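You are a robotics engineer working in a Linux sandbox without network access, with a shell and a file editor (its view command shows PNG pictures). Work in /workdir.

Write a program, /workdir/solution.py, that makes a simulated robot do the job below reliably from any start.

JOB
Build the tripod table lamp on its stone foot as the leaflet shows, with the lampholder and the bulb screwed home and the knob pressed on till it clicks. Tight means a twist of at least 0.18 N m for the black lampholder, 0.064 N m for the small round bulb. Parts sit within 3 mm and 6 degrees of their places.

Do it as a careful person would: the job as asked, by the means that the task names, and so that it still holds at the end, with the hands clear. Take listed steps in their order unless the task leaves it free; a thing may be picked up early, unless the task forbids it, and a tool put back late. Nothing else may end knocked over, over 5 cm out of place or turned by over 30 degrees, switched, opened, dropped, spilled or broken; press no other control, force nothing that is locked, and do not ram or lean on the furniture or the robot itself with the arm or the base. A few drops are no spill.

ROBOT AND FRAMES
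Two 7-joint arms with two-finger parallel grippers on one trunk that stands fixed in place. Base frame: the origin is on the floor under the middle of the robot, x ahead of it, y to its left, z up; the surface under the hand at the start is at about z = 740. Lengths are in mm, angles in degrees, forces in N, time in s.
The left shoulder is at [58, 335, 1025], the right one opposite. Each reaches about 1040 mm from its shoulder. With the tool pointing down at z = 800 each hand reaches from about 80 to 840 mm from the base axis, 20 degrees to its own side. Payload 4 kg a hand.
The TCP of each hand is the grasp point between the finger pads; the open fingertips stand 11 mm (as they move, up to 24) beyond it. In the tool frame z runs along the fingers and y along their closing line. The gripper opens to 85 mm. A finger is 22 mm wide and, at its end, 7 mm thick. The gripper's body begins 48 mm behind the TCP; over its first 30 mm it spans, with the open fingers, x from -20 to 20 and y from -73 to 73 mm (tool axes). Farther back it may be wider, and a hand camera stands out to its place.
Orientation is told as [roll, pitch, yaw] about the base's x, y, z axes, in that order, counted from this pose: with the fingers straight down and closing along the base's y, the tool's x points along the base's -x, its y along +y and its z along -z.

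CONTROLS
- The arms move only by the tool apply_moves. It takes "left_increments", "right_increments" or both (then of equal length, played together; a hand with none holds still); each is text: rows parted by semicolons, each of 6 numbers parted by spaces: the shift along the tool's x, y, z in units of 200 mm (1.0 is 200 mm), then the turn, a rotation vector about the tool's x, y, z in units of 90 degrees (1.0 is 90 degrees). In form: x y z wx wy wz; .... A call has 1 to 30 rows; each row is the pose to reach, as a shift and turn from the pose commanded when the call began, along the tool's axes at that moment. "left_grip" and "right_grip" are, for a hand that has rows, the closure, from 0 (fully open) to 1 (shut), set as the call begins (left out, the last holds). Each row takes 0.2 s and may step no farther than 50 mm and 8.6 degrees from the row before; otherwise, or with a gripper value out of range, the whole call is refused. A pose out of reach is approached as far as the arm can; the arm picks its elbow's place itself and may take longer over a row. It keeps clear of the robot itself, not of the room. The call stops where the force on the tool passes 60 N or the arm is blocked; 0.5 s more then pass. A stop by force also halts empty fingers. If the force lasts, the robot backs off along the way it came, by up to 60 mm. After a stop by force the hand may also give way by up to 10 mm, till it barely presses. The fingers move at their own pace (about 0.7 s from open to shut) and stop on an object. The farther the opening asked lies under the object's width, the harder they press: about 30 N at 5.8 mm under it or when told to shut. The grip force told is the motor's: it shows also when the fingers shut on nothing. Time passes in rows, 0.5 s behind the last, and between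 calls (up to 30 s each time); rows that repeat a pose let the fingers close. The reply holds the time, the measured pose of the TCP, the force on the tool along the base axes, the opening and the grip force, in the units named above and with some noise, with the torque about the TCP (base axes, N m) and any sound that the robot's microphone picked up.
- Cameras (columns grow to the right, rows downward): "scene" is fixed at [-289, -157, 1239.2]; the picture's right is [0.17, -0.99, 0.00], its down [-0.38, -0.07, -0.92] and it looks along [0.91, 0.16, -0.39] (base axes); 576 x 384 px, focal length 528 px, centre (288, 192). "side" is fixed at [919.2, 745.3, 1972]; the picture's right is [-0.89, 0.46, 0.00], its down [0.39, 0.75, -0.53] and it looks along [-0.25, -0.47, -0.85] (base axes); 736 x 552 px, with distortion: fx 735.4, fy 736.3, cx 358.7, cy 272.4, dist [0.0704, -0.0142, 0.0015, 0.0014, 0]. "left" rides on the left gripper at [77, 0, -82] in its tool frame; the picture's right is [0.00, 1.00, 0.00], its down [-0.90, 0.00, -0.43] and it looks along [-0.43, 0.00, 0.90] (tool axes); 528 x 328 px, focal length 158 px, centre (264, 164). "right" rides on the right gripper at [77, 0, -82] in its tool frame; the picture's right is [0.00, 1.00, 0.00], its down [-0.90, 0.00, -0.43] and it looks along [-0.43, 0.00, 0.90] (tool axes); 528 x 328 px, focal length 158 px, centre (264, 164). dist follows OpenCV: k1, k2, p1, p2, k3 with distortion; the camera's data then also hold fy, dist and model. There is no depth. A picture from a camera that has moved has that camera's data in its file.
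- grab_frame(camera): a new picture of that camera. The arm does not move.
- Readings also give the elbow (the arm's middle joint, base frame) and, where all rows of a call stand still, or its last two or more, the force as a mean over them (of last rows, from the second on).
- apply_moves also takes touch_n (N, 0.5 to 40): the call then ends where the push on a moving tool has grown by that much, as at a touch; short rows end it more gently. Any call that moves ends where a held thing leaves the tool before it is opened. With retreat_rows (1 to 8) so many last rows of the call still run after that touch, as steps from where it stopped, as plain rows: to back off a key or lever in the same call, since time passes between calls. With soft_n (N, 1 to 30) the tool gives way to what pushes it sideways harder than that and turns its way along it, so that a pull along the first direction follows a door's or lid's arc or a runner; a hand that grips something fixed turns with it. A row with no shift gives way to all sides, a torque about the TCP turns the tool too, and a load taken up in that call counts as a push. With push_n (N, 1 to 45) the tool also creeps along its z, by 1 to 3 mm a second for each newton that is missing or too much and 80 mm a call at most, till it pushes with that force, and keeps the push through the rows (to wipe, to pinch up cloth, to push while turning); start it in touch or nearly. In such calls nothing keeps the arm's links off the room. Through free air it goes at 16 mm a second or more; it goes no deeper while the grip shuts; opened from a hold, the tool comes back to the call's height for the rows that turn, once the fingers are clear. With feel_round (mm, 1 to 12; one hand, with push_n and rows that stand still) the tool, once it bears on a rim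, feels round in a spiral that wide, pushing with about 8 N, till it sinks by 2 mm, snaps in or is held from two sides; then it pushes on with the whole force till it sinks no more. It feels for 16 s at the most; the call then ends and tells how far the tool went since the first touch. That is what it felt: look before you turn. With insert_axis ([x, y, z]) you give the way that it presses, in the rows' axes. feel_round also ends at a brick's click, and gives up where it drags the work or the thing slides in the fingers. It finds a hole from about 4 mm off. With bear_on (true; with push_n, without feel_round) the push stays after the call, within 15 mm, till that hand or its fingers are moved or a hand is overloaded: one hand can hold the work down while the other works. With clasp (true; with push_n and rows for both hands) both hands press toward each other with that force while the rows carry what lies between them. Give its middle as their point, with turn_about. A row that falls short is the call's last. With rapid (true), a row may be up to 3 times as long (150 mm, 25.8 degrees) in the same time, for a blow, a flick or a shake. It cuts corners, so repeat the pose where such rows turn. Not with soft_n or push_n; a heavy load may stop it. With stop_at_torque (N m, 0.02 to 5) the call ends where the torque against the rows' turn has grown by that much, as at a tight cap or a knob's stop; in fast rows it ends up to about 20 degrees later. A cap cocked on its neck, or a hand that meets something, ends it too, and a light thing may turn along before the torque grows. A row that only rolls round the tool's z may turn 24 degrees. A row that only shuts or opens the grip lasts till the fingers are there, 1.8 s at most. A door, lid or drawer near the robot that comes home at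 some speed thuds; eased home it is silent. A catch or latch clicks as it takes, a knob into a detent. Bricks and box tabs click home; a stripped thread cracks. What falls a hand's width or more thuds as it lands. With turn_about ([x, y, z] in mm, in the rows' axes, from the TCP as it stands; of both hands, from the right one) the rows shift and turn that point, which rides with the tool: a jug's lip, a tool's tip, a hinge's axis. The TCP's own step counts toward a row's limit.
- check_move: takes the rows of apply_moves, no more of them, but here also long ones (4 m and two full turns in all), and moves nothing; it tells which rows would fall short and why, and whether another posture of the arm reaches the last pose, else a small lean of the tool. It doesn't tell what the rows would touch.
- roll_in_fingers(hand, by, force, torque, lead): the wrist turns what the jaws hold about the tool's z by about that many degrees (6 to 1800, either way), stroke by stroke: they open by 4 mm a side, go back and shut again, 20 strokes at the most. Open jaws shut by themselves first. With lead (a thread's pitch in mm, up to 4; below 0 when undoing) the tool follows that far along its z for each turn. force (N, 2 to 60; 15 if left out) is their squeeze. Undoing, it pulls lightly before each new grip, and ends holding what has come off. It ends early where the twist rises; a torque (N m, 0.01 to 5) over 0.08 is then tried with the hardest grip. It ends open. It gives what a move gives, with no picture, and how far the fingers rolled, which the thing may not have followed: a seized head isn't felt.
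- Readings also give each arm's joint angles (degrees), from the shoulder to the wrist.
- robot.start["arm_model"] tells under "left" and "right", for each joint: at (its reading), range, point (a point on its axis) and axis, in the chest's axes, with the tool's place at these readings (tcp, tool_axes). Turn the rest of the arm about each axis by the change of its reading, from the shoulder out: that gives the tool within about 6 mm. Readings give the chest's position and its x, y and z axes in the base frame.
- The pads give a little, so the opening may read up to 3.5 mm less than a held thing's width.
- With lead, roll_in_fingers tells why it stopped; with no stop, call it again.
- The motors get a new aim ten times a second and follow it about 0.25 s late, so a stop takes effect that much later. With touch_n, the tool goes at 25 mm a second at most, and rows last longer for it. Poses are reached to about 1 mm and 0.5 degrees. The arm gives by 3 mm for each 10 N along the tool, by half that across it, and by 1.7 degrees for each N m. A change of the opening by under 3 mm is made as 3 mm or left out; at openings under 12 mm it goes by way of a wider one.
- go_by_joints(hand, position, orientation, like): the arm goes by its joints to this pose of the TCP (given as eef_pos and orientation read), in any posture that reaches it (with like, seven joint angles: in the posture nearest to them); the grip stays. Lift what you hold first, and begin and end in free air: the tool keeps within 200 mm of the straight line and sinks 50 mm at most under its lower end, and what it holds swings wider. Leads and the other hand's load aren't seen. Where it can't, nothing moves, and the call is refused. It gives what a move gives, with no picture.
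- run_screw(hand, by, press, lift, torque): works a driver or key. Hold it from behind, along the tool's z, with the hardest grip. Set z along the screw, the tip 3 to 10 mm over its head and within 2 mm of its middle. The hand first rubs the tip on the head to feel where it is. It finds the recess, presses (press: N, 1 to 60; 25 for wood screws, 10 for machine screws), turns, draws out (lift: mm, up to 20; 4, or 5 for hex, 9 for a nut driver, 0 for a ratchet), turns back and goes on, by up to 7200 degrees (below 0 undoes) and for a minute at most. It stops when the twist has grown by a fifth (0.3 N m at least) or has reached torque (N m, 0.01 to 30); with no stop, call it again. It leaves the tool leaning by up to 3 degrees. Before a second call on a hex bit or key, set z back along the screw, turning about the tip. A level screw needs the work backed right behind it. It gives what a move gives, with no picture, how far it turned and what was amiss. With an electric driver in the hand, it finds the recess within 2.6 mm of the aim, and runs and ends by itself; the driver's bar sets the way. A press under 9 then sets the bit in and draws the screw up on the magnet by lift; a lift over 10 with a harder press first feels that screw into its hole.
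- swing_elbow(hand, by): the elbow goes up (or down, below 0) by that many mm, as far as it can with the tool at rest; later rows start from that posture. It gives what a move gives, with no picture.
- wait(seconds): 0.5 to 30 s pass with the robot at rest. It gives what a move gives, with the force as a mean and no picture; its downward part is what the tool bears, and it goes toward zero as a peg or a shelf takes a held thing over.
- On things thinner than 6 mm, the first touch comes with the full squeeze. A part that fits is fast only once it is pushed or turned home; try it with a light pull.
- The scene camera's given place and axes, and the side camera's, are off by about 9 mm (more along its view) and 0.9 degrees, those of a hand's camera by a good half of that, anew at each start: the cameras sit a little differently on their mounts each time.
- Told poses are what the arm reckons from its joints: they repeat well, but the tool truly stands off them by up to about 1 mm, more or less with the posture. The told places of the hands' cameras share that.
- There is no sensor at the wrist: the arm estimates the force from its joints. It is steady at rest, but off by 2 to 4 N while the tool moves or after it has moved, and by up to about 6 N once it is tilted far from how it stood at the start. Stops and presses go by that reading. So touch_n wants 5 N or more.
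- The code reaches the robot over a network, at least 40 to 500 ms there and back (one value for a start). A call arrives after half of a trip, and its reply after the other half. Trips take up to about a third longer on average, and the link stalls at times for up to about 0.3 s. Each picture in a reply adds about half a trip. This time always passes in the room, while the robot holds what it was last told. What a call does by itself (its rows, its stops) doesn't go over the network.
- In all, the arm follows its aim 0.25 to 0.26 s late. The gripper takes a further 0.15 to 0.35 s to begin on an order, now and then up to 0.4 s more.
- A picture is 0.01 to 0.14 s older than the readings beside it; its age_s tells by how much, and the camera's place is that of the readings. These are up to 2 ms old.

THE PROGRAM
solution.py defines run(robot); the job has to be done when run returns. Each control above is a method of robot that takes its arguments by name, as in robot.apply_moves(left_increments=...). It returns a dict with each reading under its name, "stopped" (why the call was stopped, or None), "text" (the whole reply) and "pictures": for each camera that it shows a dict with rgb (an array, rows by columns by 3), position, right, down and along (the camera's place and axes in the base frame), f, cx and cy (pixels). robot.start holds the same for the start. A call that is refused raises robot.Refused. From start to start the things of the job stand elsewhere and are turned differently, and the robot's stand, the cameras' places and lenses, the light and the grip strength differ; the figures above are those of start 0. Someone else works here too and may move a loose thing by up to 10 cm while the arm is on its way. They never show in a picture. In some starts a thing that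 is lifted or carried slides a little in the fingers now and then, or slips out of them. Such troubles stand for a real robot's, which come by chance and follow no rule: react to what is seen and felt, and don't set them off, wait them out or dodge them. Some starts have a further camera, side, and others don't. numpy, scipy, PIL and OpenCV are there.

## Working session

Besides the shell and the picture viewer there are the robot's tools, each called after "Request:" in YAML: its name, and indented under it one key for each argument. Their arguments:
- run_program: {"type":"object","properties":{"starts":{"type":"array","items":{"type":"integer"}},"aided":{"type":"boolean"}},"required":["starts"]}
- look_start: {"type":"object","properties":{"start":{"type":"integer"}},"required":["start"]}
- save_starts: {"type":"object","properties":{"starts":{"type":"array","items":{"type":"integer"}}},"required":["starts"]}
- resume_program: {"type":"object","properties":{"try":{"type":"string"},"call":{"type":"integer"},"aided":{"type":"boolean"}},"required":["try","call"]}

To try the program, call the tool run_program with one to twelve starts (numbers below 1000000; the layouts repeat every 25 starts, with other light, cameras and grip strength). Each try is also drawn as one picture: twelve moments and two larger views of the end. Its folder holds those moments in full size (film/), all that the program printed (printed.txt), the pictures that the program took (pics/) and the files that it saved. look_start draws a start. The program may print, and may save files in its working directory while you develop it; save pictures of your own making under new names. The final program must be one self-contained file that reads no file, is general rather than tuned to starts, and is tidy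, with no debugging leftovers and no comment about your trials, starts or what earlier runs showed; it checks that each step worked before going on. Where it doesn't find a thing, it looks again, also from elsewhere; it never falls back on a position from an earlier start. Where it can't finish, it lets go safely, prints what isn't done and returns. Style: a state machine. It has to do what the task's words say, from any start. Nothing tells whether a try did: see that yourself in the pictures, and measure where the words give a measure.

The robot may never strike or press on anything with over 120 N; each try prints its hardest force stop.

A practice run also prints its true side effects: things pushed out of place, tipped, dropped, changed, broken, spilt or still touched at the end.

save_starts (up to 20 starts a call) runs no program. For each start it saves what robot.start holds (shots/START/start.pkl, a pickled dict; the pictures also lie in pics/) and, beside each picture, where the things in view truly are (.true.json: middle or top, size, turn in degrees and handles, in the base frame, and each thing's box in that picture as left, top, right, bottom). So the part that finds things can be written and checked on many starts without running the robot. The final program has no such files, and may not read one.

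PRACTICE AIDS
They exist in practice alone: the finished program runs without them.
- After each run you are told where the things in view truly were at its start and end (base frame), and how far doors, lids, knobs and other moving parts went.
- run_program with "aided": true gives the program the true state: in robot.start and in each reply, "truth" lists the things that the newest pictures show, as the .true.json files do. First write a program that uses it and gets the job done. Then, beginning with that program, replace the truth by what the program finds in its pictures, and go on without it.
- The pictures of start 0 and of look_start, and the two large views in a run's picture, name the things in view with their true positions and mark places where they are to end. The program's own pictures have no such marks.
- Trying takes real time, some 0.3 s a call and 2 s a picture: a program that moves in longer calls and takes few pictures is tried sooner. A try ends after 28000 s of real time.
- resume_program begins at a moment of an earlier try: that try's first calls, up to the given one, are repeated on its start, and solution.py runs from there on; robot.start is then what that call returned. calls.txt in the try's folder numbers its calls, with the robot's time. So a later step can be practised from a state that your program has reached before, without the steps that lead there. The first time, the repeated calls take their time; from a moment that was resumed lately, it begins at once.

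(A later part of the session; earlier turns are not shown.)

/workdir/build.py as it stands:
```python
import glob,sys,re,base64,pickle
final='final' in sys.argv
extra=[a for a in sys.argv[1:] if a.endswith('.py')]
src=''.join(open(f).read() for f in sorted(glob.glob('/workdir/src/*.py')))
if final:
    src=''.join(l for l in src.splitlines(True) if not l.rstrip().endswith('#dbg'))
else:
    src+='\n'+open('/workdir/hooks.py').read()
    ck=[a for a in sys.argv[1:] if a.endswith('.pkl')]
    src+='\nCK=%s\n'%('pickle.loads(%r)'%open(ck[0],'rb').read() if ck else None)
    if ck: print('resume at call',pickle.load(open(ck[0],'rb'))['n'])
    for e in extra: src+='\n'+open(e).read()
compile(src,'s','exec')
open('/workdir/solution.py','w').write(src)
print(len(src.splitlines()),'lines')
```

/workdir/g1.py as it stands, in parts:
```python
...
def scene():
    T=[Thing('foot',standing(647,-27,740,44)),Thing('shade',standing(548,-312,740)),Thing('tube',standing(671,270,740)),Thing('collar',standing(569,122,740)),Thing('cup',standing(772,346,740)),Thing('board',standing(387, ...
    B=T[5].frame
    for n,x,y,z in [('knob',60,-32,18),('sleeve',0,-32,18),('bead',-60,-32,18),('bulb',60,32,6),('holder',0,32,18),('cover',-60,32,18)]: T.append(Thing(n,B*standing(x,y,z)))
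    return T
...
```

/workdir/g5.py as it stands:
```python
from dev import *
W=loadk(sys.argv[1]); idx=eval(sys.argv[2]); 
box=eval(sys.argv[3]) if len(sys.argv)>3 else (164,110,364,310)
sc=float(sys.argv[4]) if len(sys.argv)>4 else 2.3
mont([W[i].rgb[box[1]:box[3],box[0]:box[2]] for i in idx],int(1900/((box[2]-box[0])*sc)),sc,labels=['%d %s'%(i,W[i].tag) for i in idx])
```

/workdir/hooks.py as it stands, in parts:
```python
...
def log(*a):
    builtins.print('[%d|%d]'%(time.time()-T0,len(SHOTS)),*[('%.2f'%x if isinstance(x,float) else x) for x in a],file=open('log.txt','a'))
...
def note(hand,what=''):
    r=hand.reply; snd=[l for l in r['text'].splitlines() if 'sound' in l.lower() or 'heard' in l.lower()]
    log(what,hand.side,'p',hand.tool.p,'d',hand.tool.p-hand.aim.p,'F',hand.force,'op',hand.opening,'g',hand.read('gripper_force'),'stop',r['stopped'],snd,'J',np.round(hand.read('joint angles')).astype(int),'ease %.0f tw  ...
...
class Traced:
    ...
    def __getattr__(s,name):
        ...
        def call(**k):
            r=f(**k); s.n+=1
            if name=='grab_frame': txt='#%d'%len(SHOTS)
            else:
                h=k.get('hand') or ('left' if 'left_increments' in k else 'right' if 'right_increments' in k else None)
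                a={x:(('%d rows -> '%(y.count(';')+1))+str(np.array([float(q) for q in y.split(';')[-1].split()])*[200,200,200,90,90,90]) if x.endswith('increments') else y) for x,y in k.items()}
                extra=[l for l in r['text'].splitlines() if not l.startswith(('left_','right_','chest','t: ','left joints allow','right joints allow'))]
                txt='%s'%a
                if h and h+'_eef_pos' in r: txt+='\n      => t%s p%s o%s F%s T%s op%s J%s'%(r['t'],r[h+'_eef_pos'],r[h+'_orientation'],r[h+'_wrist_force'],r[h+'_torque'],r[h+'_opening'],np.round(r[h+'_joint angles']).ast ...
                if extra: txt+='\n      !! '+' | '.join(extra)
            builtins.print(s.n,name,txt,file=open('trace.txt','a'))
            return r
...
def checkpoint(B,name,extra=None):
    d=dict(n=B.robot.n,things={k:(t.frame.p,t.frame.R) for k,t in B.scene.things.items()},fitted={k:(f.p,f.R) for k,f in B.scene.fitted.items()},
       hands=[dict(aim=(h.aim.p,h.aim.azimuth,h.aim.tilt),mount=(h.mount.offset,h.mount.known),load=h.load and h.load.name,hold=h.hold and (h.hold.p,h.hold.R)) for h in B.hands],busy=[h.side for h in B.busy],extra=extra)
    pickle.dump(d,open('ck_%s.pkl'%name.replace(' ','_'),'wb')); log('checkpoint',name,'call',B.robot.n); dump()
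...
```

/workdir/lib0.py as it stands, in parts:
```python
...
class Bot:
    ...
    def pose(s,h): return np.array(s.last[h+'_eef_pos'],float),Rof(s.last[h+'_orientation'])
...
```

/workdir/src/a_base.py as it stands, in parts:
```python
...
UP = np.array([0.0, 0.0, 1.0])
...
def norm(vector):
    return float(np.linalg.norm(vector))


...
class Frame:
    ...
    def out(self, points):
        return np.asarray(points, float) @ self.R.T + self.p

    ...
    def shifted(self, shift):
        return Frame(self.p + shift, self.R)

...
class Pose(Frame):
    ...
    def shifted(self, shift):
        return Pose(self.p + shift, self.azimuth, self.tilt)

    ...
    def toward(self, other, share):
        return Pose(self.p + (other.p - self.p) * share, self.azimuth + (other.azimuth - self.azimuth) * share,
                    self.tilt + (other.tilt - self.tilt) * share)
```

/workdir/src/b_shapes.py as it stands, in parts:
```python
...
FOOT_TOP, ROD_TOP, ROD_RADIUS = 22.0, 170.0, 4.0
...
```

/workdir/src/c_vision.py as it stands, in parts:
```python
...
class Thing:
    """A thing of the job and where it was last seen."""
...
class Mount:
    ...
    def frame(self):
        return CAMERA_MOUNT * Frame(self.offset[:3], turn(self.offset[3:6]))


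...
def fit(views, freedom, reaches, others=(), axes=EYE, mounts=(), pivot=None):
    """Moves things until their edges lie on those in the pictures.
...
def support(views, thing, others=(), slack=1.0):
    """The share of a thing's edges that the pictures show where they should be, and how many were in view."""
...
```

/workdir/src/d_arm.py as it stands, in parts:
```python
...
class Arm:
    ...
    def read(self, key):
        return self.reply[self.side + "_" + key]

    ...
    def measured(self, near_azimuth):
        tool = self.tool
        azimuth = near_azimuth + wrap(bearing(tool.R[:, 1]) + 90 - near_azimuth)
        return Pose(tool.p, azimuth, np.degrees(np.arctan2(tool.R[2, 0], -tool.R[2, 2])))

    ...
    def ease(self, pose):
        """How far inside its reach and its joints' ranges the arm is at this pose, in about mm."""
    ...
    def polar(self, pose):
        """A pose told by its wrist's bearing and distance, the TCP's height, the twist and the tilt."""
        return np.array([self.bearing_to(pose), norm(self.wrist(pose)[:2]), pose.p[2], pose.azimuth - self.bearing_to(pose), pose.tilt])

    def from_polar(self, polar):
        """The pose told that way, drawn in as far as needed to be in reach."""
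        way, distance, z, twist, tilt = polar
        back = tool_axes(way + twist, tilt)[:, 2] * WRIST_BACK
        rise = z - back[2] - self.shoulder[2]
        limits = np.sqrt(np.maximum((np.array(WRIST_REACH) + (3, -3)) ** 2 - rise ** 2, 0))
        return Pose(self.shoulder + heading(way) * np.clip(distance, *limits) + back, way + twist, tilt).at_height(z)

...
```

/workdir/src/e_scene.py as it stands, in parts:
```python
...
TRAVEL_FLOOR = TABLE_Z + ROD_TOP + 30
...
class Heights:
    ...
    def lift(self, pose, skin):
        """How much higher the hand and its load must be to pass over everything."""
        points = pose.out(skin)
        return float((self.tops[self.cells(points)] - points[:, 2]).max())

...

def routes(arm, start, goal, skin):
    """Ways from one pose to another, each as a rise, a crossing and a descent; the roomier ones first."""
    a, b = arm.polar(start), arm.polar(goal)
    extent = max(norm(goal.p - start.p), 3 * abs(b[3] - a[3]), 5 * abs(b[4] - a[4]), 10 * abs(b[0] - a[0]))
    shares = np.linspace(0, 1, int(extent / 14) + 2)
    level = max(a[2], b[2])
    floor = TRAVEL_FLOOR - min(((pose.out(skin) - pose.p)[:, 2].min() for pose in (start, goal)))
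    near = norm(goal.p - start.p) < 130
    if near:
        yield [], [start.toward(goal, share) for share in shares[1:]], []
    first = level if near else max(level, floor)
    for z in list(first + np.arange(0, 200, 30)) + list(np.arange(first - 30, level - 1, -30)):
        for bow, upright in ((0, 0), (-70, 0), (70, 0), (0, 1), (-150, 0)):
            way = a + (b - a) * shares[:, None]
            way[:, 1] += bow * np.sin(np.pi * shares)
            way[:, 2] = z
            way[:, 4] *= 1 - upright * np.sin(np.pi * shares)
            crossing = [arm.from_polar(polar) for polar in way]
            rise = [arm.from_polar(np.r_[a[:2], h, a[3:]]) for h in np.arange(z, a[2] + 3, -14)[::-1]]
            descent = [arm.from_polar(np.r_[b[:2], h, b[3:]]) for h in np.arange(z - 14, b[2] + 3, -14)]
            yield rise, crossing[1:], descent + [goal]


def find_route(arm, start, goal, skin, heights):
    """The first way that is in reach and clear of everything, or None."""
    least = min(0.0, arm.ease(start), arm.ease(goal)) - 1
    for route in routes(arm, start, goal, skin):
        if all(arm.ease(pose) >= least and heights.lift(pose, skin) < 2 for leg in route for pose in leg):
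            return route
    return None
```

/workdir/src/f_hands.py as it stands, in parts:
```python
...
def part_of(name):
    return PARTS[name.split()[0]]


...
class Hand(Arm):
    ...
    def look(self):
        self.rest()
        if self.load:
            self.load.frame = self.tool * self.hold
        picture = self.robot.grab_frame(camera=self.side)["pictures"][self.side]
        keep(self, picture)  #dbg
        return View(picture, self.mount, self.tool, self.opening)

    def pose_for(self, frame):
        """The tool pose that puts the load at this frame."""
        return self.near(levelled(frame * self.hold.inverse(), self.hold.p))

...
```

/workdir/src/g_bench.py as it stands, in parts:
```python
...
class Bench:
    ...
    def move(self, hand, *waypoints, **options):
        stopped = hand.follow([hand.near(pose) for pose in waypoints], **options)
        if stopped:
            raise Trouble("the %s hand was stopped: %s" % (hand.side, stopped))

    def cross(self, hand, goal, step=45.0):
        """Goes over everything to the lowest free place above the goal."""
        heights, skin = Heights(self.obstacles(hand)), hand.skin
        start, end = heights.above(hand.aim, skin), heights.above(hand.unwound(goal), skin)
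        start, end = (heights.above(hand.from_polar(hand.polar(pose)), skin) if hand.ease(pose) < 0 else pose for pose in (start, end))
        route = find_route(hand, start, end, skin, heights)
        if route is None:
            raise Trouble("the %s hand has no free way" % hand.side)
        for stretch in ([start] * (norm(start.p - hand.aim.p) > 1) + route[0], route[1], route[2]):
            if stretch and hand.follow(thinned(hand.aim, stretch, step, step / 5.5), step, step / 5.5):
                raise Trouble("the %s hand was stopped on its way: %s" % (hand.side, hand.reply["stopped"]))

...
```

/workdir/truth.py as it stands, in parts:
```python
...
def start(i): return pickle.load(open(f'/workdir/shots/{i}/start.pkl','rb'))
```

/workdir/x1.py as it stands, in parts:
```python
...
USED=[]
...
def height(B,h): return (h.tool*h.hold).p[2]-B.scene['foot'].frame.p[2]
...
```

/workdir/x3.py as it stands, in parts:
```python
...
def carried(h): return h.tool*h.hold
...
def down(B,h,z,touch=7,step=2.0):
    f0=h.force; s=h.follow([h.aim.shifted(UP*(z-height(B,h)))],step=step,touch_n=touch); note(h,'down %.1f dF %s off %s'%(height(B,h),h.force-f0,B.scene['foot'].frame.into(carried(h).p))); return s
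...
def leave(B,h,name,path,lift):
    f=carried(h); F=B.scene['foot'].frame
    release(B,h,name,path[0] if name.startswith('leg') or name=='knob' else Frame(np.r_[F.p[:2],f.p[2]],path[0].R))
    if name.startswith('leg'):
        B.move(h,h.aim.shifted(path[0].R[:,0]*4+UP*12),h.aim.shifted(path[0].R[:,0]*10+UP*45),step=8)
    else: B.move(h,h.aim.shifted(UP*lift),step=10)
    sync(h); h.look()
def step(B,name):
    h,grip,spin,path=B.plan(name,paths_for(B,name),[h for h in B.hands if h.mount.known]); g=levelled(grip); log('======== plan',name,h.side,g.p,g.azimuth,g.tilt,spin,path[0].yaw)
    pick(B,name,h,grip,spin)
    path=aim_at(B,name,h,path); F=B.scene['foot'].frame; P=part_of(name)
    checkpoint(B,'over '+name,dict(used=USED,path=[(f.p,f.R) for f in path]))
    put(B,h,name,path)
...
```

```bash
cd /workdir; sed -i 's/the force on the tool changed by as much as was asked; the commanded pose now lies on the row.s line, as far along as the tool got/TOUCH/' runs/016_*/log.txt; grep -v 'at grip\|lifted\|checkpoint\|sync\|\] open\|shut' runs/016_start9/log.txt | tail -n +13 | sed 's/ J \[.*//' | cut -c1-210; echo;  grep -v 'at grip\|lifted\|checkpoint\|sync\|\] open\|shut' runs/016_start3/log.txt | tail -n +13 | sed 's/ J \[.*//'| cut -c1-210
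```

```text
[22|6] ======== plan knob right [-3.48  0.   29.78] 0.00 15.00 90.00 124.64
[27|8] knob seen [ 268.1  -148.62  758.09] [0.1  0.38 0.09] [0. 0. 0.] (1.0, 40)
[34|11] held [-0.03 -0.01 -0.18] [ 0.   -0.72  0.  ] (0.9706218059246356, 13)
[43|13] held [-0.07 -0.03 -0.11] [-0.   -1.75  0.  ] (1.0, 13)
[43|13] foot [ 640.93 -141.19  739.71] [-0.05 -0.48 -0.45] -0.01 (0.9229977474311473, 193)
[50|13] down 24.2 dF [-0.7 -1.2  3.8] off [47.04  0.39 24.18] right p [ 689.6 -139.7  793.5] d [1.16 0.75 3.6 ] F [ 0.4 -2.1  5.3] op 22.00 g 38.10 stop None []
[55|15] over knob right p [ 685.3 -135.1  809.2] d [-0.07  0.34  0.11] F [ 0.2 -1.  -0.3] op 0.00 g 30.60 stop None []
[56|15] touch 1.8 right p [ 685.7 -134.8  805.9] d [0.33 0.64 0.  ] F [ 0.7 -1.   0.5] op 0.00 g 28.30 stop stopped in row 9 (right hand): TOUCH []
[59|15] pressed 0.5 right p [ 685.6 -135.9  804.6] d [ 0.23 -0.46  0.  ] F [-1.7 -0.9  3.6] op 0.00 g 27.40 stop stopped in row 20 (right hand): TOUCH ['heard: snap']
[61|15] touch 0.5 right p [ 685.6 -135.1  804.6] d [0.23 0.34 0.  ] F [-0.8 -0.9  0.1] op 0.00 g 28.10 stop stopped in row 9 (right hand): TOUCH []
[63|16] ======== plan leg 0 right [-27.62  -0.   105.61] 180.00 15.00 0.00 -175.36
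[68|18] leg vs rack [-0.    0.07 -0.  ] [ 0.04 -0.03  0.5 ]
[68|18] leg 0 seen [541.55  97.87 748.2 ] [0.11 0.34 0.4 ] [ 0.   -2.87  0.  ] (0.8925376074654716, 49)
[74|21] held [-0.51 -0.02  0.18] [-0.02 -0.21 -0.  ] (0.8168630838394165, 16)
[82|23] held [-0.68 -0.01  0.25] [-0.01 -0.26 -0.  ] (0.9119708955287933, 16)
[82|23] foot [ 641.   -140.98  740.26] [0.07 0.2  0.55] 0.03 (0.8744669881585526, 146)
[86|23] try (0, 0) lasterr [-0.12 -0.53  0.56] bias [-0.45  0.22  0.57] at [ 0.56 -0.06 -4.75] dF [ 0.3  0.9 -0.8] False
[88|23] down 7.6 dF [-1.3 -1.2  1.5] off [-51.26   0.35   7.64] right p [ 615.7 -142.4  853.5] d [0.45 0.41 1.24] F [ 0.3 -0.5  2.5] op 10.10 g 38.00 stop None []
[93|26] ======== plan leg 1 right [-22.62  -0.    96.61] 180.00 15.00 0.00 -55.33
[97|28] leg vs rack [ 0.    0.04 -0.1 ] [ 0.17 -0.52  0.15]
[97|28] leg 1 seen [557.81  58.69 748.4 ] [-0.05 -0.18  0.6 ] [ 0.   -2.87  0.  ] (0.8142243896211897, 56)
[104|31] held [-0.66 -0.08  0.3 ] [-0.07 -0.24 -0.  ] (0.9881803088717991, 18)
[111|33] held [-0.64 -0.11  0.38] [-0.08 -0.2  -0.  ] (0.9775438573625352, 18)
[112|33] foot [ 641.13 -141.    739.48] [ 0.13 -0.01 -0.78] 0.21 (0.9112333431716793, 121)
[116|33] try (0, 0) lasterr [ 0.03 -0.79  0.5 ] bias [-0.32  0.06  0.56] at [ 0.06 -0.27 -3.96] dF [ 0.  -0.7 -1.1] False
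[117|33] down 8.6 dF [-2.3  2.1  4.2] off [ 25.5  -43.75   8.58] right p [ 657.9 -164.9  844.9] d [-0.23  0.96  2.89] F [-2.4 -0.2  4.6] op 10.10 g 38.00 stop None []
[123|36] ======== plan leg 2 right [-24.41  -0.    96.96] 180.00 7.00 0.00 64.87
[128|38] leg vs rack [ 0.   -0.06 -0.05] [ 0.12  0.1  -0.34]
[128|38] leg 2 seen [574.07  19.85 748.02] [-0.2  -0.37  0.22] [-0.   -2.87 -0.  ] (0.8893586052788628, 54)
[134|41] held [-0.59 -0.12  0.15] [-0.09 -0.11  0.  ] (1.0, 17)
[144|43] held [-0.75 -0.14  0.39] [-0.1  -0.19 -0.  ] (0.794130246779498, 17)
[144|43] foot [ 641.27 -140.42  740.77] [0.13 0.58 1.28] -0.13 (0.7630038738250734, 106)
[148|43] try (0, 0) lasterr [-0.57 -0.14 -0.47] bias [-0.69 -0.18 -0.2 ] at [-0.24  0.14 -5.24] dF [1.  0.4 0.1] False
[150|43] down 6.8 dF [ 0.5 -0.2  1.5] off [25.45 44.11  6.81] right p [ 652.9 -115.2  845.4] d [ 0.18 -0.16  0.66] F [ 1.2 -0.3  0.5] op 10.10 g 38.00 stop None []
[155|46] ======== plan collar right [-4.98  0.   27.1 ] 0.00 25.00 -30.00 19.74
[161|48] collar seen [812.73 -47.89 739.22] [-0.4  -0.62 -1.01] [0. 0. 0.] (0.9885057471264368, 87)
[168|51] held [-0.78  0.07  0.57] [ 0.01 -0.18 -0.  ] (0.7352941176470589, 34)
[175|53] held [-0.88  0.    0.42] [-0.   -0.51  0.  ] (0.708359815234458, 35)
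[175|53] foot [ 640.18 -140.33  740.54] [-1.08  0.09 -0.22] -0.00 (0.8113165491505674, 76)
[180|53] try (0, 0) lasterr [0.39 0.85 0.34] bias [0.29 0.5  0.41] at [  1.04   0.66 -11.83] dF [-0.7  0.3 -0.7] False
[188|54] down 108.6 dF [ 0.7 -0.6  1.5] off [  0.66   0.12 108.57] right p [ 635.7 -142.   876. ] d [ 0.41 -0.31  0.  ] F [-0.8 -0.7  0.5] op 40.90 g 38.00 stop stopped in row 29 (right hand): TOUCH []
[194|57] ======== plan bead right [-3.69  0.   28.06] 0.00 15.00 90.00 4.74
[199|59] bead seen [349.84 -60.6  757.41] [ 0.16  0.36 -0.17] [0. 0. 0.] (0.9407732302492314, 88)
[205|62] held [-0.02  0.1  -0.11] [ 0.02 -0.05 -0.  ] (0.8307084792000907, 35)
[212|64] held [-0.32 -0.04  0.31] [-0.02  0.6  -0.  ] (0.8750618700299945, 35)
[212|64] foot [ 641.01 -140.15  739.93] [ 0.83  0.18 -0.61] -0.83 (0.8790682135676122, 103)
[217|64] try (0, 0) lasterr [-0.89 -0.21 -0.68] bias [-0.08 -0.14 -0.04] at [-0.29  0.33 -6.72] dF [ 0.  -2.  -1.1] False
[223|65] down 125.2 dF [0.3 0.3 1. ] off [ -0.32  -0.17 125.18] right p [ 637.1 -140.6  893.7] d [-0.28 -0.07  0.  ] F [ 0.8 -0.8  1.2] op 25.90 g 37.60 stop stopped in row 23 (right hand): TOUCH []
[230|68] ======== plan sleeve right [-3.28  0.   29.03] 0.00 15.00 90.00 18.92
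[234|70] sleeve seen [ 309.18 -104.68  757.3 ] [0.2  0.35 0.19] [0. 0. 0.] (0.9464285714285714, 56)
[241|73] held [-0.02 -0.13 -0.15] [-0.02 -0.85 -0.  ] (0.5330057057467374, 22)
[248|75] held [-0.    0.09 -0.14] [ 0.01  2.44 -0.  ] (0.6609618195243503, 23)
[248|75] foot [ 640.76 -140.18  739.47] [-0.26 -0.03 -0.46] -0.00 (0.8640309260342095, 101)
[252|75] try (0, 0) lasterr [-0.29  0.25  0.17] bias [ 0.73 -0.55  0.21] at [ 0.42 -0.04 -6.87] dF [-0.8 -0.4 -0.5] False
[260|76] down 141.6 dF [-1.1 -1.9 -0.2] off [  0.6   -0.14 141.63] right p [ 638.1 -141.4  909.8] d [-0.12  0.45  0.  ] F [-0.9 -2.3 -1. ] op 14.80 g 37.70 stop stopped in row 15 (right hand): TOUCH []
[269|79] ======== plan cup right [-4.27  0.   23.07] 0.00 25.00 30.00 18.92
[275|81] cup seen [650.2  246.17 736.43] [ 0.2  -0.83 -3.57] [0. 0. 0.] (0.9016393442622951, 122)
[283|84] held [-1.41  0.15  0.67] [-0.   -0.65 -0.  ] (0.8653846153846154, 52)
[290|86] held [-1.27  0.04  0.46] [-0.01 -0.25  0.  ] (0.9019607843137255, 51)
[290|86] foot [ 641.41 -140.3   739.46] [ 0.65 -0.12 -0.01] 0.00 (0.7664667504174368, 28)
[295|86] try (0, 0) lasterr [-0.17 -0.17  0.23] bias [-0.31 -0.1   0.3 ] at [-0.53 -0.08 -7.14] dF [ 0.9  0.  -2.8] False
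[302|87] down 154.3 dF [-0.6  0.   2.6] off [ -0.56  -0.4  154.27] right p [ 637.1 -142.   918.9] d [-0.22 -0.31  0.  ] F [ 0.1 -1.8  0.2] op 61.60 g 36.90 stop stopped in row 8 (right hand): TOUCH []

[24|6] ======== plan knob left [-3.48  0.   29.78] 0.00 15.00 150.00 -33.59
[30|8] knob seen [237.4  143.48 757.81] [-0.6   0.48 -0.19] [0. 0. 0.] (1.0, 40)
[37|11] held [-0.39  0.08  0.33] [ 0.01 -0.81  0.  ] (0.8461538461538461, 13)
[46|13] held [-0.47  0.    0.74] [-0.   -1.93  0.  ] (0.9491471510667068, 13)
[46|13] foot [450.17 387.5  738.53] [-0.28 -0.26 -0.85] -0.04 (0.9001052771674262, 225)
[51|13] down 25.3 dF [-1.  -0.3  1. ] off [46.55  0.02 25.28] left p [438.3 434.9 792.7] d [0.02 0.74 0.  ] F [-0.4 -1.3  1.2] op 21.50 g 37.90 stop stopped in row 9 (left hand): TOUCH []
[55|15] over knob left p [443.2 431.3 807.7] d [-0.   0.1 -0.2] F [ 0.7 -1.1  0.1] op 0.00 g 27.40 stop None []
[56|15] touch 2.7 left p [442.7 431.3 805.6] d [-0.5  0.1  0. ] F [ 0.  -0.6 -0.4] op 0.00 g 27.80 stop stopped in row 7 (left hand): TOUCH []
[59|15] pressed 1.5 left p [443.3 432.  804.4] d [0.1 0.8 0. ] F [-1.6 -1.   3.1] op 0.00 g 27.90 stop stopped in row 13 (left hand): TOUCH ['heard: snap']
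[60|15] touch 1.8 left p [443.3 431.5 804.7] d [0.1 0.3 0. ] F [ 0.4 -0.6 -0.7] op 0.00 g 26.90 stop stopped in row 7 (left hand): TOUCH []
[62|16] ======== plan leg 0 left [-20.48   0.    95.83] 0.00 -25.00 0.00 41.37
[68|18] leg vs rack [-0.04 -0.02  0.24] [-0.05  0.07 -0.11]
[68|18] leg 0 seen [394.93 514.77 746.6 ] [-0.55  1.53 -1.2 ] [-0.   -2.87 -0.  ] (0.8604179739952088, 48)
[74|21] held [-0.67 -0.03 -0.03] [-0.01  2.68 -0.  ] (0.9978081356395375, 22)
[87|23] held [0.4  0.04 0.2 ] [ 0.01  0.63 -0.  ] (0.41473515950716455, 26)
[87|23] foot [449.73 387.01 739.19] [-0.44 -0.49  0.66] 0.20 (0.8769372486246044, 145)
[92|23] try (0, 0) lasterr [-0.71 -0.27  0.78] bias [-0.22 -0.81  0.45] at [-0.43 -0.09 -4.19] dF [ 1.8 -0.9 -0.5] False
[93|23] down 5.5 dF [-2.9 -0.9  1.1] off [ 25.3  -43.55   5.45] left p [472.8 407.5 840.5] d [-0.49  0.21 -0.24] F [-0.2 -2.2 -1.1] op 10.00 g 37.70 stop None []
[99|26] ======== plan leg 1 left [-20.48   0.    95.83] 0.00 -25.00 0.00 -78.43
[105|28] leg vs rack [-0.01  0.01  0.03] [-0.12  0.07 -0.03]
[105|28] leg 1 seen [434.72 527.14 747.05] [-0.71  0.92 -0.75] [ 0.   -2.87  0.  ] (0.8868037958939871, 48)
[110|31] held [-1.47 -0.12 -0.15] [-0.03  0.31 -0.  ] (0.7063983110281137, 26)
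[118|33] held [ 0.21 -0.15  0.29] [-0.02  0.18  0.  ] (0.8461538461538461, 26)
[118|33] foot [450.1 389.  739.1] [ 0.37  1.99 -0.08] -0.77 (0.7845052663017722, 119)
[123|33] try (0, 0) lasterr [-0.17 -0.36  0.13] bias [-0.2  -0.48  0.58] at [ 0.54  0.72 -4.38] dF [2.1 3.  1.3] False
[124|33] down 7.7 dF [-0.5 -1.2  4.6] off [-51.34  -0.71   7.67] left p [456.4 356.7 842.8] d [0.48 0.14 1.71] F [ 1.6 -0.2  5.1] op 10.00 g 38.10 stop None []
[130|36] ======== plan leg 2 left [-24.41  -0.    96.96] 180.00 7.00 0.00 160.80
[136|38] leg vs rack [-0.   -0.04 -0.02] [ 0.23  0.06 -0.75]
[136|38] leg 2 seen [474.92 538.3  747.43] [-0.45 -0.9  -0.37] [-0.   -2.87 -0.  ] (0.7742513197439688, 54)
[142|41] held [-0.07 -0.02  0.15] [-0.   -0.01 -0.  ] (1.0, 17)
[152|43] held [-0.35 -0.06  0.33] [-0.05 -0.19  0.  ] (0.806580040189955, 18)
[152|43] foot [449.3  388.36 739.08] [-0.79 -0.64 -0.03] 1.94 (0.7259142303466798, 110)
[156|43] try (0, 0) lasterr [-0.09 -0.31 -0.44] bias [-0.18 -0.42  0.07] at [-1.21  0.56 -0.48] dF [ 1.9 -1.1  0.6] True
[162|44] try (1, 0) lasterr [-0.05 -0.74 -0.16] bias [-0.36 -0.22 -0.77] at [ 0.09 -0.51 -1.46] dF [ 0.4 -0.8 -1.1] True
[168|45] try (-1, 0) lasterr [ 0.16  0.12 -0.43] bias [-0.11  0.37 -0.38] at [-1.64 -0.32 -1.99] dF [ 0.7  1.3 -0.4] True
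[173|46] try (0, 1) lasterr [ 0.24  0.23 -0.44] bias [-0.19 -0.   -0.03] at [-1.04  0.65 -1.84] dF [ 0.4 -0.9  6.4] False
[179|47] try (0, -1) lasterr [-0.03  0.45  0.16] bias [-0.68  0.25 -0.03] at [-0.73 -0.88 -2.17] dF [-1.  -0.4  1.4] True
[185|48] try (1, 1) lasterr [-0.22 -0.7  -0.46] bias [-0.76 -0.4  -0.17] at [ 0.23  1.1  -2.15] dF [-1.1  2.1  0.5] True
[190|49] try (-1, -1) lasterr [ 0.33  0.58 -0.23] bias [-0.5   0.75  0.42] at [-1.49 -0.8  -2.38] dF [-1.   0.8  1.1] True
[196|50] try (1, -1) lasterr [-0.29 -0.48  0.44] bias [-0.56  0.76  0.83] at [ 0.86 -1.53 -2.26] dF [-0.8 -0.9  5.2] False
[202|51] try (-1, 1) lasterr [-0.3   0.07 -0.63] bias [-0.61  0.6   0.12] at [-1.25  1.16 -2.48] dF [ 0.5 -0.7 -0.4] True
[208|52] try (2, 0) lasterr [-0.93  0.49  0.33] bias [-1.15  0.94  0.38] at [ 1.8  -0.04 -2.49] dF [ 0.4 -0.7  5. ] False
[215|53] try (-2, 0) lasterr [-0.48 -0.14 -0.11] bias [-0.59  0.32  0.11] at [-2.37 -0.34 -1.8 ] dF [ 0.6 -0.2  2.8] True
[222|54] try (0, 2) lasterr [-0.23  0.27  0.36] bias [-0.6   0.18  0.27] at [-0.97  1.88 -1.77] dF [-0.4  0.4 -0.5] True
[228|55] try (0, -2) lasterr [0.24 0.61 0.66] bias [-0.88  0.43  0.47] at [-0.77 -1.88 -2.33] dF [-0.3 -2.6  5.6] False
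[230|56] Traceback (most recent call last):
  File "solution.py", line 1300, in run
    try: job(B,h)
         ~~~^^^^^
  File "solution.py", line 1294, in job
                                   ~~~~^^^^^^^^
  File "solution.py", line 1267, in step
    put(B,h,name,path)
    ~~~^^^^^^^^^^^^^^^
  File "solution.py", line 1287, in put
    insert(B,h,at(FOOT_TOP)*Frame((0,0,0),turn((0,1.0,0)))); down(B,h,P.seat-2); h.look(); leave(B,h,name,path,40)
    ~~~~~~^^^^^^^^^^^^^^^^^^^^^^^^^^^^^^^^^^^^^^^^^^^^^^^^^
  File "solution.py", line 1250, in insert
    raise Trouble('no entry')
<run_path>.Trouble: no entry
```

```bash
cd /workdir; python3 g5.py runs/016_start3 "[17,19,20,21,22,23,24,25,29,30,31,32,33,42,43,44]" "(164,90,364,290)" 2.3
```

```text
(no output)
```

View /workdir/tmp/m.png

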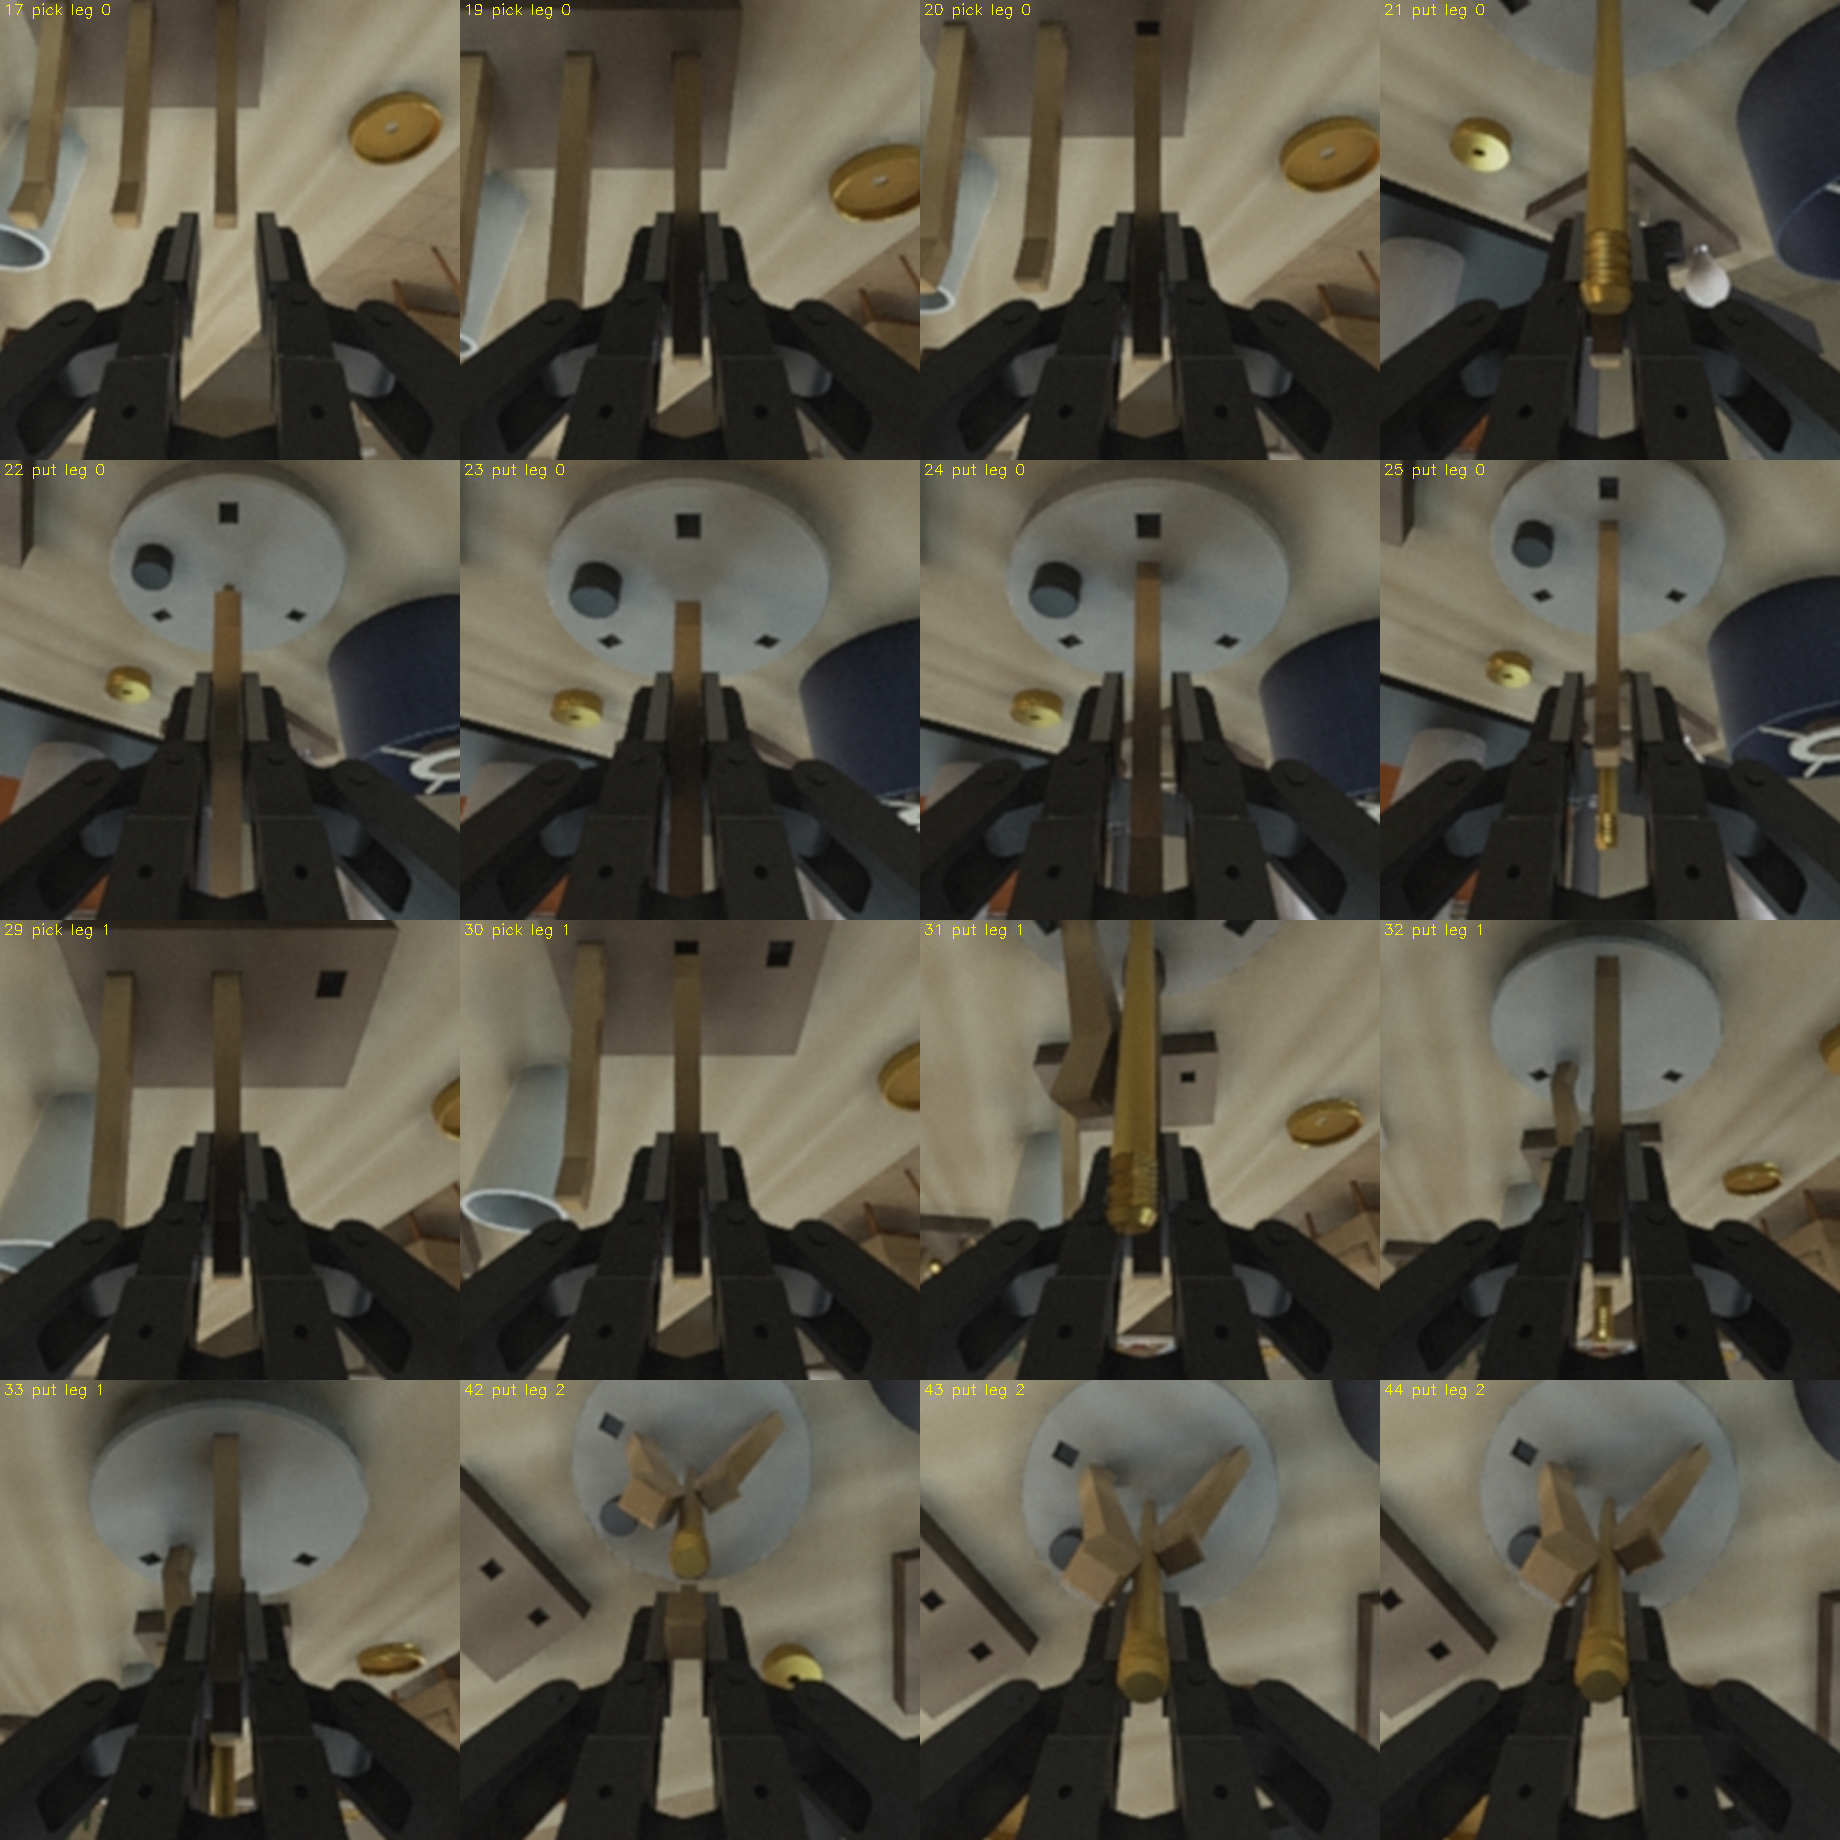

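```bash
cd /workdir; awk '/grab_frame #20/,/grab_frame #22/' runs/016_start3/trace.txt | cut -c1-260; echo; awk '/grab_frame #30/,/grab_frame #32/' runs/016_start3/trace.txt | cut -c1-260; cat runs/016_start3/printed.txt | head
```

```text
100 grab_frame #20
101 apply_moves {'left_increments': '4 rows -> [ -63.77    0.   -156.82    0.      0.      0.  ]'}
      => t135.1 p[386.5, 539.1, 1035.7] o[0.0, -22.0, 107.6] F[0.1, -1.0, 0.7] T[0.09, -0.05, 0.06] op10.0 J[-43  14 -35  99  31  75  72]
102 apply_moves {'left_increments': '25 rows -> [ 171.06   34.5   -69.57  -45.36   -1.77 -104.32]'}
      => t140.7 p[410.5, 352.2, 1035.4] o[-0.1, -24.9, -138.5] F[-0.6, -2.4, 0.8] T[0.27, 0.01, 0.04] op10.0 J[-26  24 -19  85  -6  93 -33]
103 apply_moves {'left_increments': '4 rows -> [ 63.92  -0.   137.9    0.     0.     0.  ]'}
      => t142.1 p[409.9, 352.4, 883.6] o[0.0, -24.9, -138.6] F[-0.1, -2.1, 0.5] T[0.29, 0.08, -0.03] op10.0 J[-25  34 -17  99  -4  69 -30]
104 wait {'seconds': 0.5}
105 grab_frame #21
106 apply_moves {'left_increments': '3 rows -> [-37.85   0.   -81.65   0.     0.     0.  ]'}
      => t144.6 p[409.9, 352.8, 973.8] o[0.0, -24.9, -138.6] F[0.1, -1.5, -1.2] T[0.13, 0.17, -0.14] op10.0 J[-26  27 -19  92  -5  83 -32]
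107 apply_moves {'left_increments': '9 rows -> [ 90.04  -0.   -41.74   0.     0.    -0.  ]'}
      => t147.0 p[484.2, 417.8, 973.5] o[0.2, -24.6, -138.7] F[-1.1, -1.5, 1.6] T[0.19, -0.1, 0.1] op10.0 J[-27  38 -16  72  -2  92 -28]
108 apply_moves {'left_increments': '3 rows -> [41.    0.   88.44 -0.   -0.    0.  ]'}
      => t148.3 p[485.0, 418.3, 875.5] o[0.1, -24.8, -138.7] F[2.7, 0.2, 1.2] T[0.04, 0.24, 0.2] op10.0 J[-27  45 -16  80   0  79 -27]
109 wait {'seconds': 0.5}
110 grab_frame #22

146 grab_frame #30
147 apply_moves {'left_increments': '1 rows -> [ -6.64  -0.   -16.33   0.     0.     0.  ]'}
      => t187.0 p[427.7, 551.3, 884.2] o[0.1, -22.1, 107.5] F[1.5, -2.0, -1.9] T[0.36, 0.35, 0.03] op10.0 J[-37  32 -32 107  46  59  52]
148 apply_moves {'left_increments': '9 rows -> [102.3   22.51 -41.6    2.25  -2.94   5.16]'}
      => t189.6 p[438.7, 438.7, 883.6] o[0.2, -25.2, 101.8] F[0.2, -1.1, -1.2] T[0.05, 0.2, 0.13] op10.0 J[-22  33 -36 109  47  65  38]
149 apply_moves {'left_increments': '1 rows -> [0. 0. 0. 0. 0. 0.]'}
      => t190.3 p[438.4, 439.0, 884.1] o[0.0, -25.2, 101.8] F[0.0, 0.2, -0.1] T[-0.05, 0.15, 0.02] op10.0 J[-22  33 -36 109  48  64  38]
150 wait {'seconds': 0.5}
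151 grab_frame #31
152 apply_moves {'left_increments': '1 rows -> [-12.71   0.   -27.17   0.     0.     0.  ]'}
      => t192.4 p[438.4, 438.9, 914.5] o[-0.1, -25.1, 101.8] F[-1.5, -1.3, -0.6] T[0.22, -0.06, 0.04] op10.0 J[-24  30 -37 107  44  68  42]
153 apply_moves {'left_increments': '10 rows -> [ 90.69   0.05 -42.42   0.     0.     0.  ]'}
      => t195.0 p[459.0, 340.5, 913.6] o[0.1, -25.3, 101.8] F[1.2, -0.8, -0.7] T[-0.02, 0.25, 0.03] op10.0 J[-10  34 -38 100  42  75  32]
154 apply_moves {'left_increments': '1 rows -> [15.89  0.   33.98  0.    0.    0.  ]'}
      => t195.9 p[458.9, 341.2, 876.7] o[-0.1, -25.2, 101.8] F[-0.9, -1.9, 0.9] T[0.16, -0.08, -0.05] op10.0 J[ -9  38 -37 103  44  70  29]
155 wait {'seconds': 0.5}
156 grab_frame #32
```

```bash
cd /workdir; python3 - <<'EOF'
s=open('src/e_scene.py').read()
i=s.index('def routes(')
s=s[:i]+'''def routes(arm, start, goal, skin):
    """Ways from one pose to another, as (rise, crossing, descent, whether it is a roomy one); the roomier ones first."""
    a, b = arm.polar(start), arm.polar(goal)
    extent = max(norm(goal.p - start.p), 3 * abs(b[3] - a[3]), 5 * abs(b[4] - a[4]), 10 * abs(b[0] - a[0]))
    if extent < 130:
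        yield [], [start.toward(goal, share) for share in np.linspace(0, 1, int(extent / 12) + 2)[1:]], [], True
    level = max(a[2], b[2])
    floor = max(level, TRAVEL_FLOOR - min(((pose.out(skin) - pose.p)[:, 2].min() for pose in (start, goal))))
    high, low = list(floor + np.arange(0, 200, 30)), list(np.arange(floor - 30, level - 1, -30))
    plain, bowed = ((0, 0), (0, 1)), ((-70, 0), (70, 0), (-150, 0))
    for heights, shapes in ((high, plain), (high, bowed), (low, plain + bowed)):
        for z, (bow, upright) in itertools.product(heights, shapes):
            shares = np.linspace(0, 1, int((extent + 3 * abs(bow)) / 12) + 2)
            way = a + (b - a) * shares[:, None]
            way[:, 1] += bow * np.sin(np.pi * shares)
            way[:, 2] = z
            way[:, 4] *= 1 - upright * np.sin(np.pi * shares)
            crossing = [arm.from_polar(polar) for polar in way]
            rise = [arm.from_polar(np.r_[a[:2], h, a[3:]]) for h in np.arange(z, a[2] + 3, -14)[::-1]]
            descent = [arm.from_polar(np.r_[b[:2], h, b[3:]]) for h in np.arange(z - 14, b[2] + 3, -14)]
            yield rise, crossing[1:], descent + [goal], heights is high and not bow


def find_route(arm, start, goal, skin, heights):
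    """The first way that is in reach and clear of everything, or None."""
    least = min(0.0, arm.ease(start), arm.ease(goal)) - 1
    for route in routes(arm, start, goal, skin):
        if all(arm.ease(pose) >= least and heights.lift(pose, skin) < 2 for stretch in route[:3] for pose in stretch):
            return route
    return None
'''
open('src/e_scene.py','w').write(s)
s=open('src/g_bench.py').read()
s=s.replace('''        for stretch in ([start]''','''        step = step if route[3] else min(step, 20.0)
        for stretch in ([start]''')
open('src/g_bench.py','w').write(s)
EOF
cat > x4.py <<'EOF'
def look_top(B,h,name):
    v=h.look(); t=B.scene[name]; F=B.scene['foot'].frame
    t2=Thing(name,t.frame); fit([v],{t2:(.3,.3,5,0,0,0)},(3,2,1.5),[]); log(name,'vision z %.1f'%(t2.frame.p[2]-F.p[2]),support([v],t2))
def screw(B,h,name,lead,torque,force):
    for k in range(12):
        h.reply=h.robot.roll_in_fingers(hand=h.side,by=360,force=force,torque=torque,lead=lead); note(h,'roll %.1f'%height(B,h))
        txt=[l for l in h.reply['text'].splitlines() if not l.startswith(('left_','right_','chest','t: ','left joints','right joints'))]; log(txt,h.read('torque'))
        h.aim=h.measured(h.aim.azimuth); look_top(B,h,name)
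        if h.reply['stopped'] or any('twist' in l for l in txt): break
put0=put
def put(B,h,name,path):
    F=B.scene['foot'].frame; P=part_of(name); TAG[0]='put '+name
    def at(z): return path[0].shifted(UP*(F.p[2]+z-path[0].p[2]))
    def hover(top):
        bias=np.zeros(3)
        for z in (10,6,3):
            B.move(h,h.pose_for(at(top+z)).shifted(bias),step=3); bias+=at(top+z).p-carried(h).p
    if name=='holder':
        hover(ROD_TOP); h.look(); down(B,h,155,6,1.0); h.look(); checkpoint(B,'on holder',dict(used=USED,path=[(f.p,f.R) for f in path]))
        screw(B,h,name,1.0,0.22,30); leave(B,h,name,path,45)
    elif name=='bulb':
        hover(195); h.look(); down(B,h,165,6,1.0); h.look(); checkpoint(B,'on bulb',dict(used=USED,path=[(f.p,f.R) for f in path]))
        screw(B,h,name,2.8,0.078,15); leave(B,h,name,path,45)
    elif name in('cover','tube','shade'):
        hover({'cover':195,'tube':243,'shade':254}[name]); h.look(); down(B,h,150); h.look(); leave(B,h,name,path,45)
    else: put0(B,h,name,path)
def job(B,h):
    for name in ['holder','cover','bulb','tube','shade']:
        if name not in B.scene.fitted: step(B,name); checkpoint(B,name,dict(used=USED))
EOF
python3 build.py x1.py x3.py x4.py runs/016_start9/ck_cup.pkl; tail -3 runs/016_start9/calls.txt | cut -c1-200;  tail -2 runs/016_start9/trace.txt | cut -c1-200
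```

```text
resume at call 370
1333 lines
368 457.3 s go_by_joints
369 458.5 s wait
370 458.6 s grab_frame
369 wait {'seconds': 0.5}
370 grab_frame #89
```

Request:
resume_program:
  try: "runs/016_start9"
  call: 370

```text
start 9: the program ran to its end; ended at 934 s after 209 calls; force stops 0; side effects: none; picture: runs/017_start9/film.png
truly, at the start (base frame, mm): stone lamp foot middle [641.0, -141.0, 825.0], turned 95.0 degrees; oak lamp leg middle [563.0, 107.0, 804.0], turned -157.0 degrees; oak lamp leg middle [579.0, 69.0, 804.0], turned -157.0 degrees; oak lamp leg middle [595.0, 30.0, 804.0], turned -157.0 degrees; brass leg collar middle [813.0, -47.0, 748.0], turned 53.0 degrees; walnut bead middle [350.0, -61.0, 766.0], turned -133.0 degrees; brass neck sleeve middle [309.0, -105.0, 766.0], turned -133.0 degrees; brass lamp cup middle [650.0, 247.0, 746.0], turned 12.0 degrees; cream cover sleeve middle [397.0, -104.0, 774.0], turned -133.0 degrees; opal diffuser tube middle [773.0, 69.0, 786.0], turned 82.0 degrees; navy lampshade middle [469.0, -283.0, 787.0], turned -24.0 degrees; black lampholder middle [356.0, -148.0, 775.0], turned -133.0 degrees; small round bulb middle [315.0, -192.0, 779.0], turned -133.0 degrees; black dimmer knob middle [268.0, -149.0, 766.0], turned -133.0 degrees; leg rack middle [577.0, 67.0, 751.0], turned -157.0 degrees; lamp fittings board middle [332.0, -127.0, 753.0], turned -133.0 degrees
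truly, at the end (base frame, mm): stone lamp foot middle [641.0, -140.0, 825.0], turned 94.0 degrees; oak lamp leg middle [611.0, -142.0, 805.0], turned -176.0 degrees; oak lamp leg middle [658.0, -165.0, 805.0], turned -56.0 degrees; oak lamp leg middle [655.0, -113.0, 805.0], turned 64.0 degrees; brass leg collar middle [641.0, -139.0, 857.0], turned 48.0 degrees; walnut bead middle [640.0, -140.0, 873.0], turned -87.0 degrees; brass neck sleeve middle [641.0, -140.0, 889.0], turned -74.0 degrees; brass lamp cup middle [641.0, -140.0, 904.0], turned -16.0 degrees; cream cover sleeve middle [642.0, -140.0, 916.0], turned 134.0 degrees; opal diffuser tube middle [642.0, -140.0, 946.0], turned 79.0 degrees; navy lampshade middle [470.0, -280.0, 787.0], turned -24.0 degrees; black lampholder middle [641.0, -140.0, 917.0], turned 111.0 degrees; small round bulb middle [641.0, -140.0, 950.0], turned -137.0 degrees; black dimmer knob middle [688.0, -137.0, 771.0], turned 34.0 degrees; lamp fittings board middle [332.0, -127.0, 753.0], turned -133.0 degrees; leg rack middle [576.0, 67.0, 751.0], turned -157.0 degrees
```

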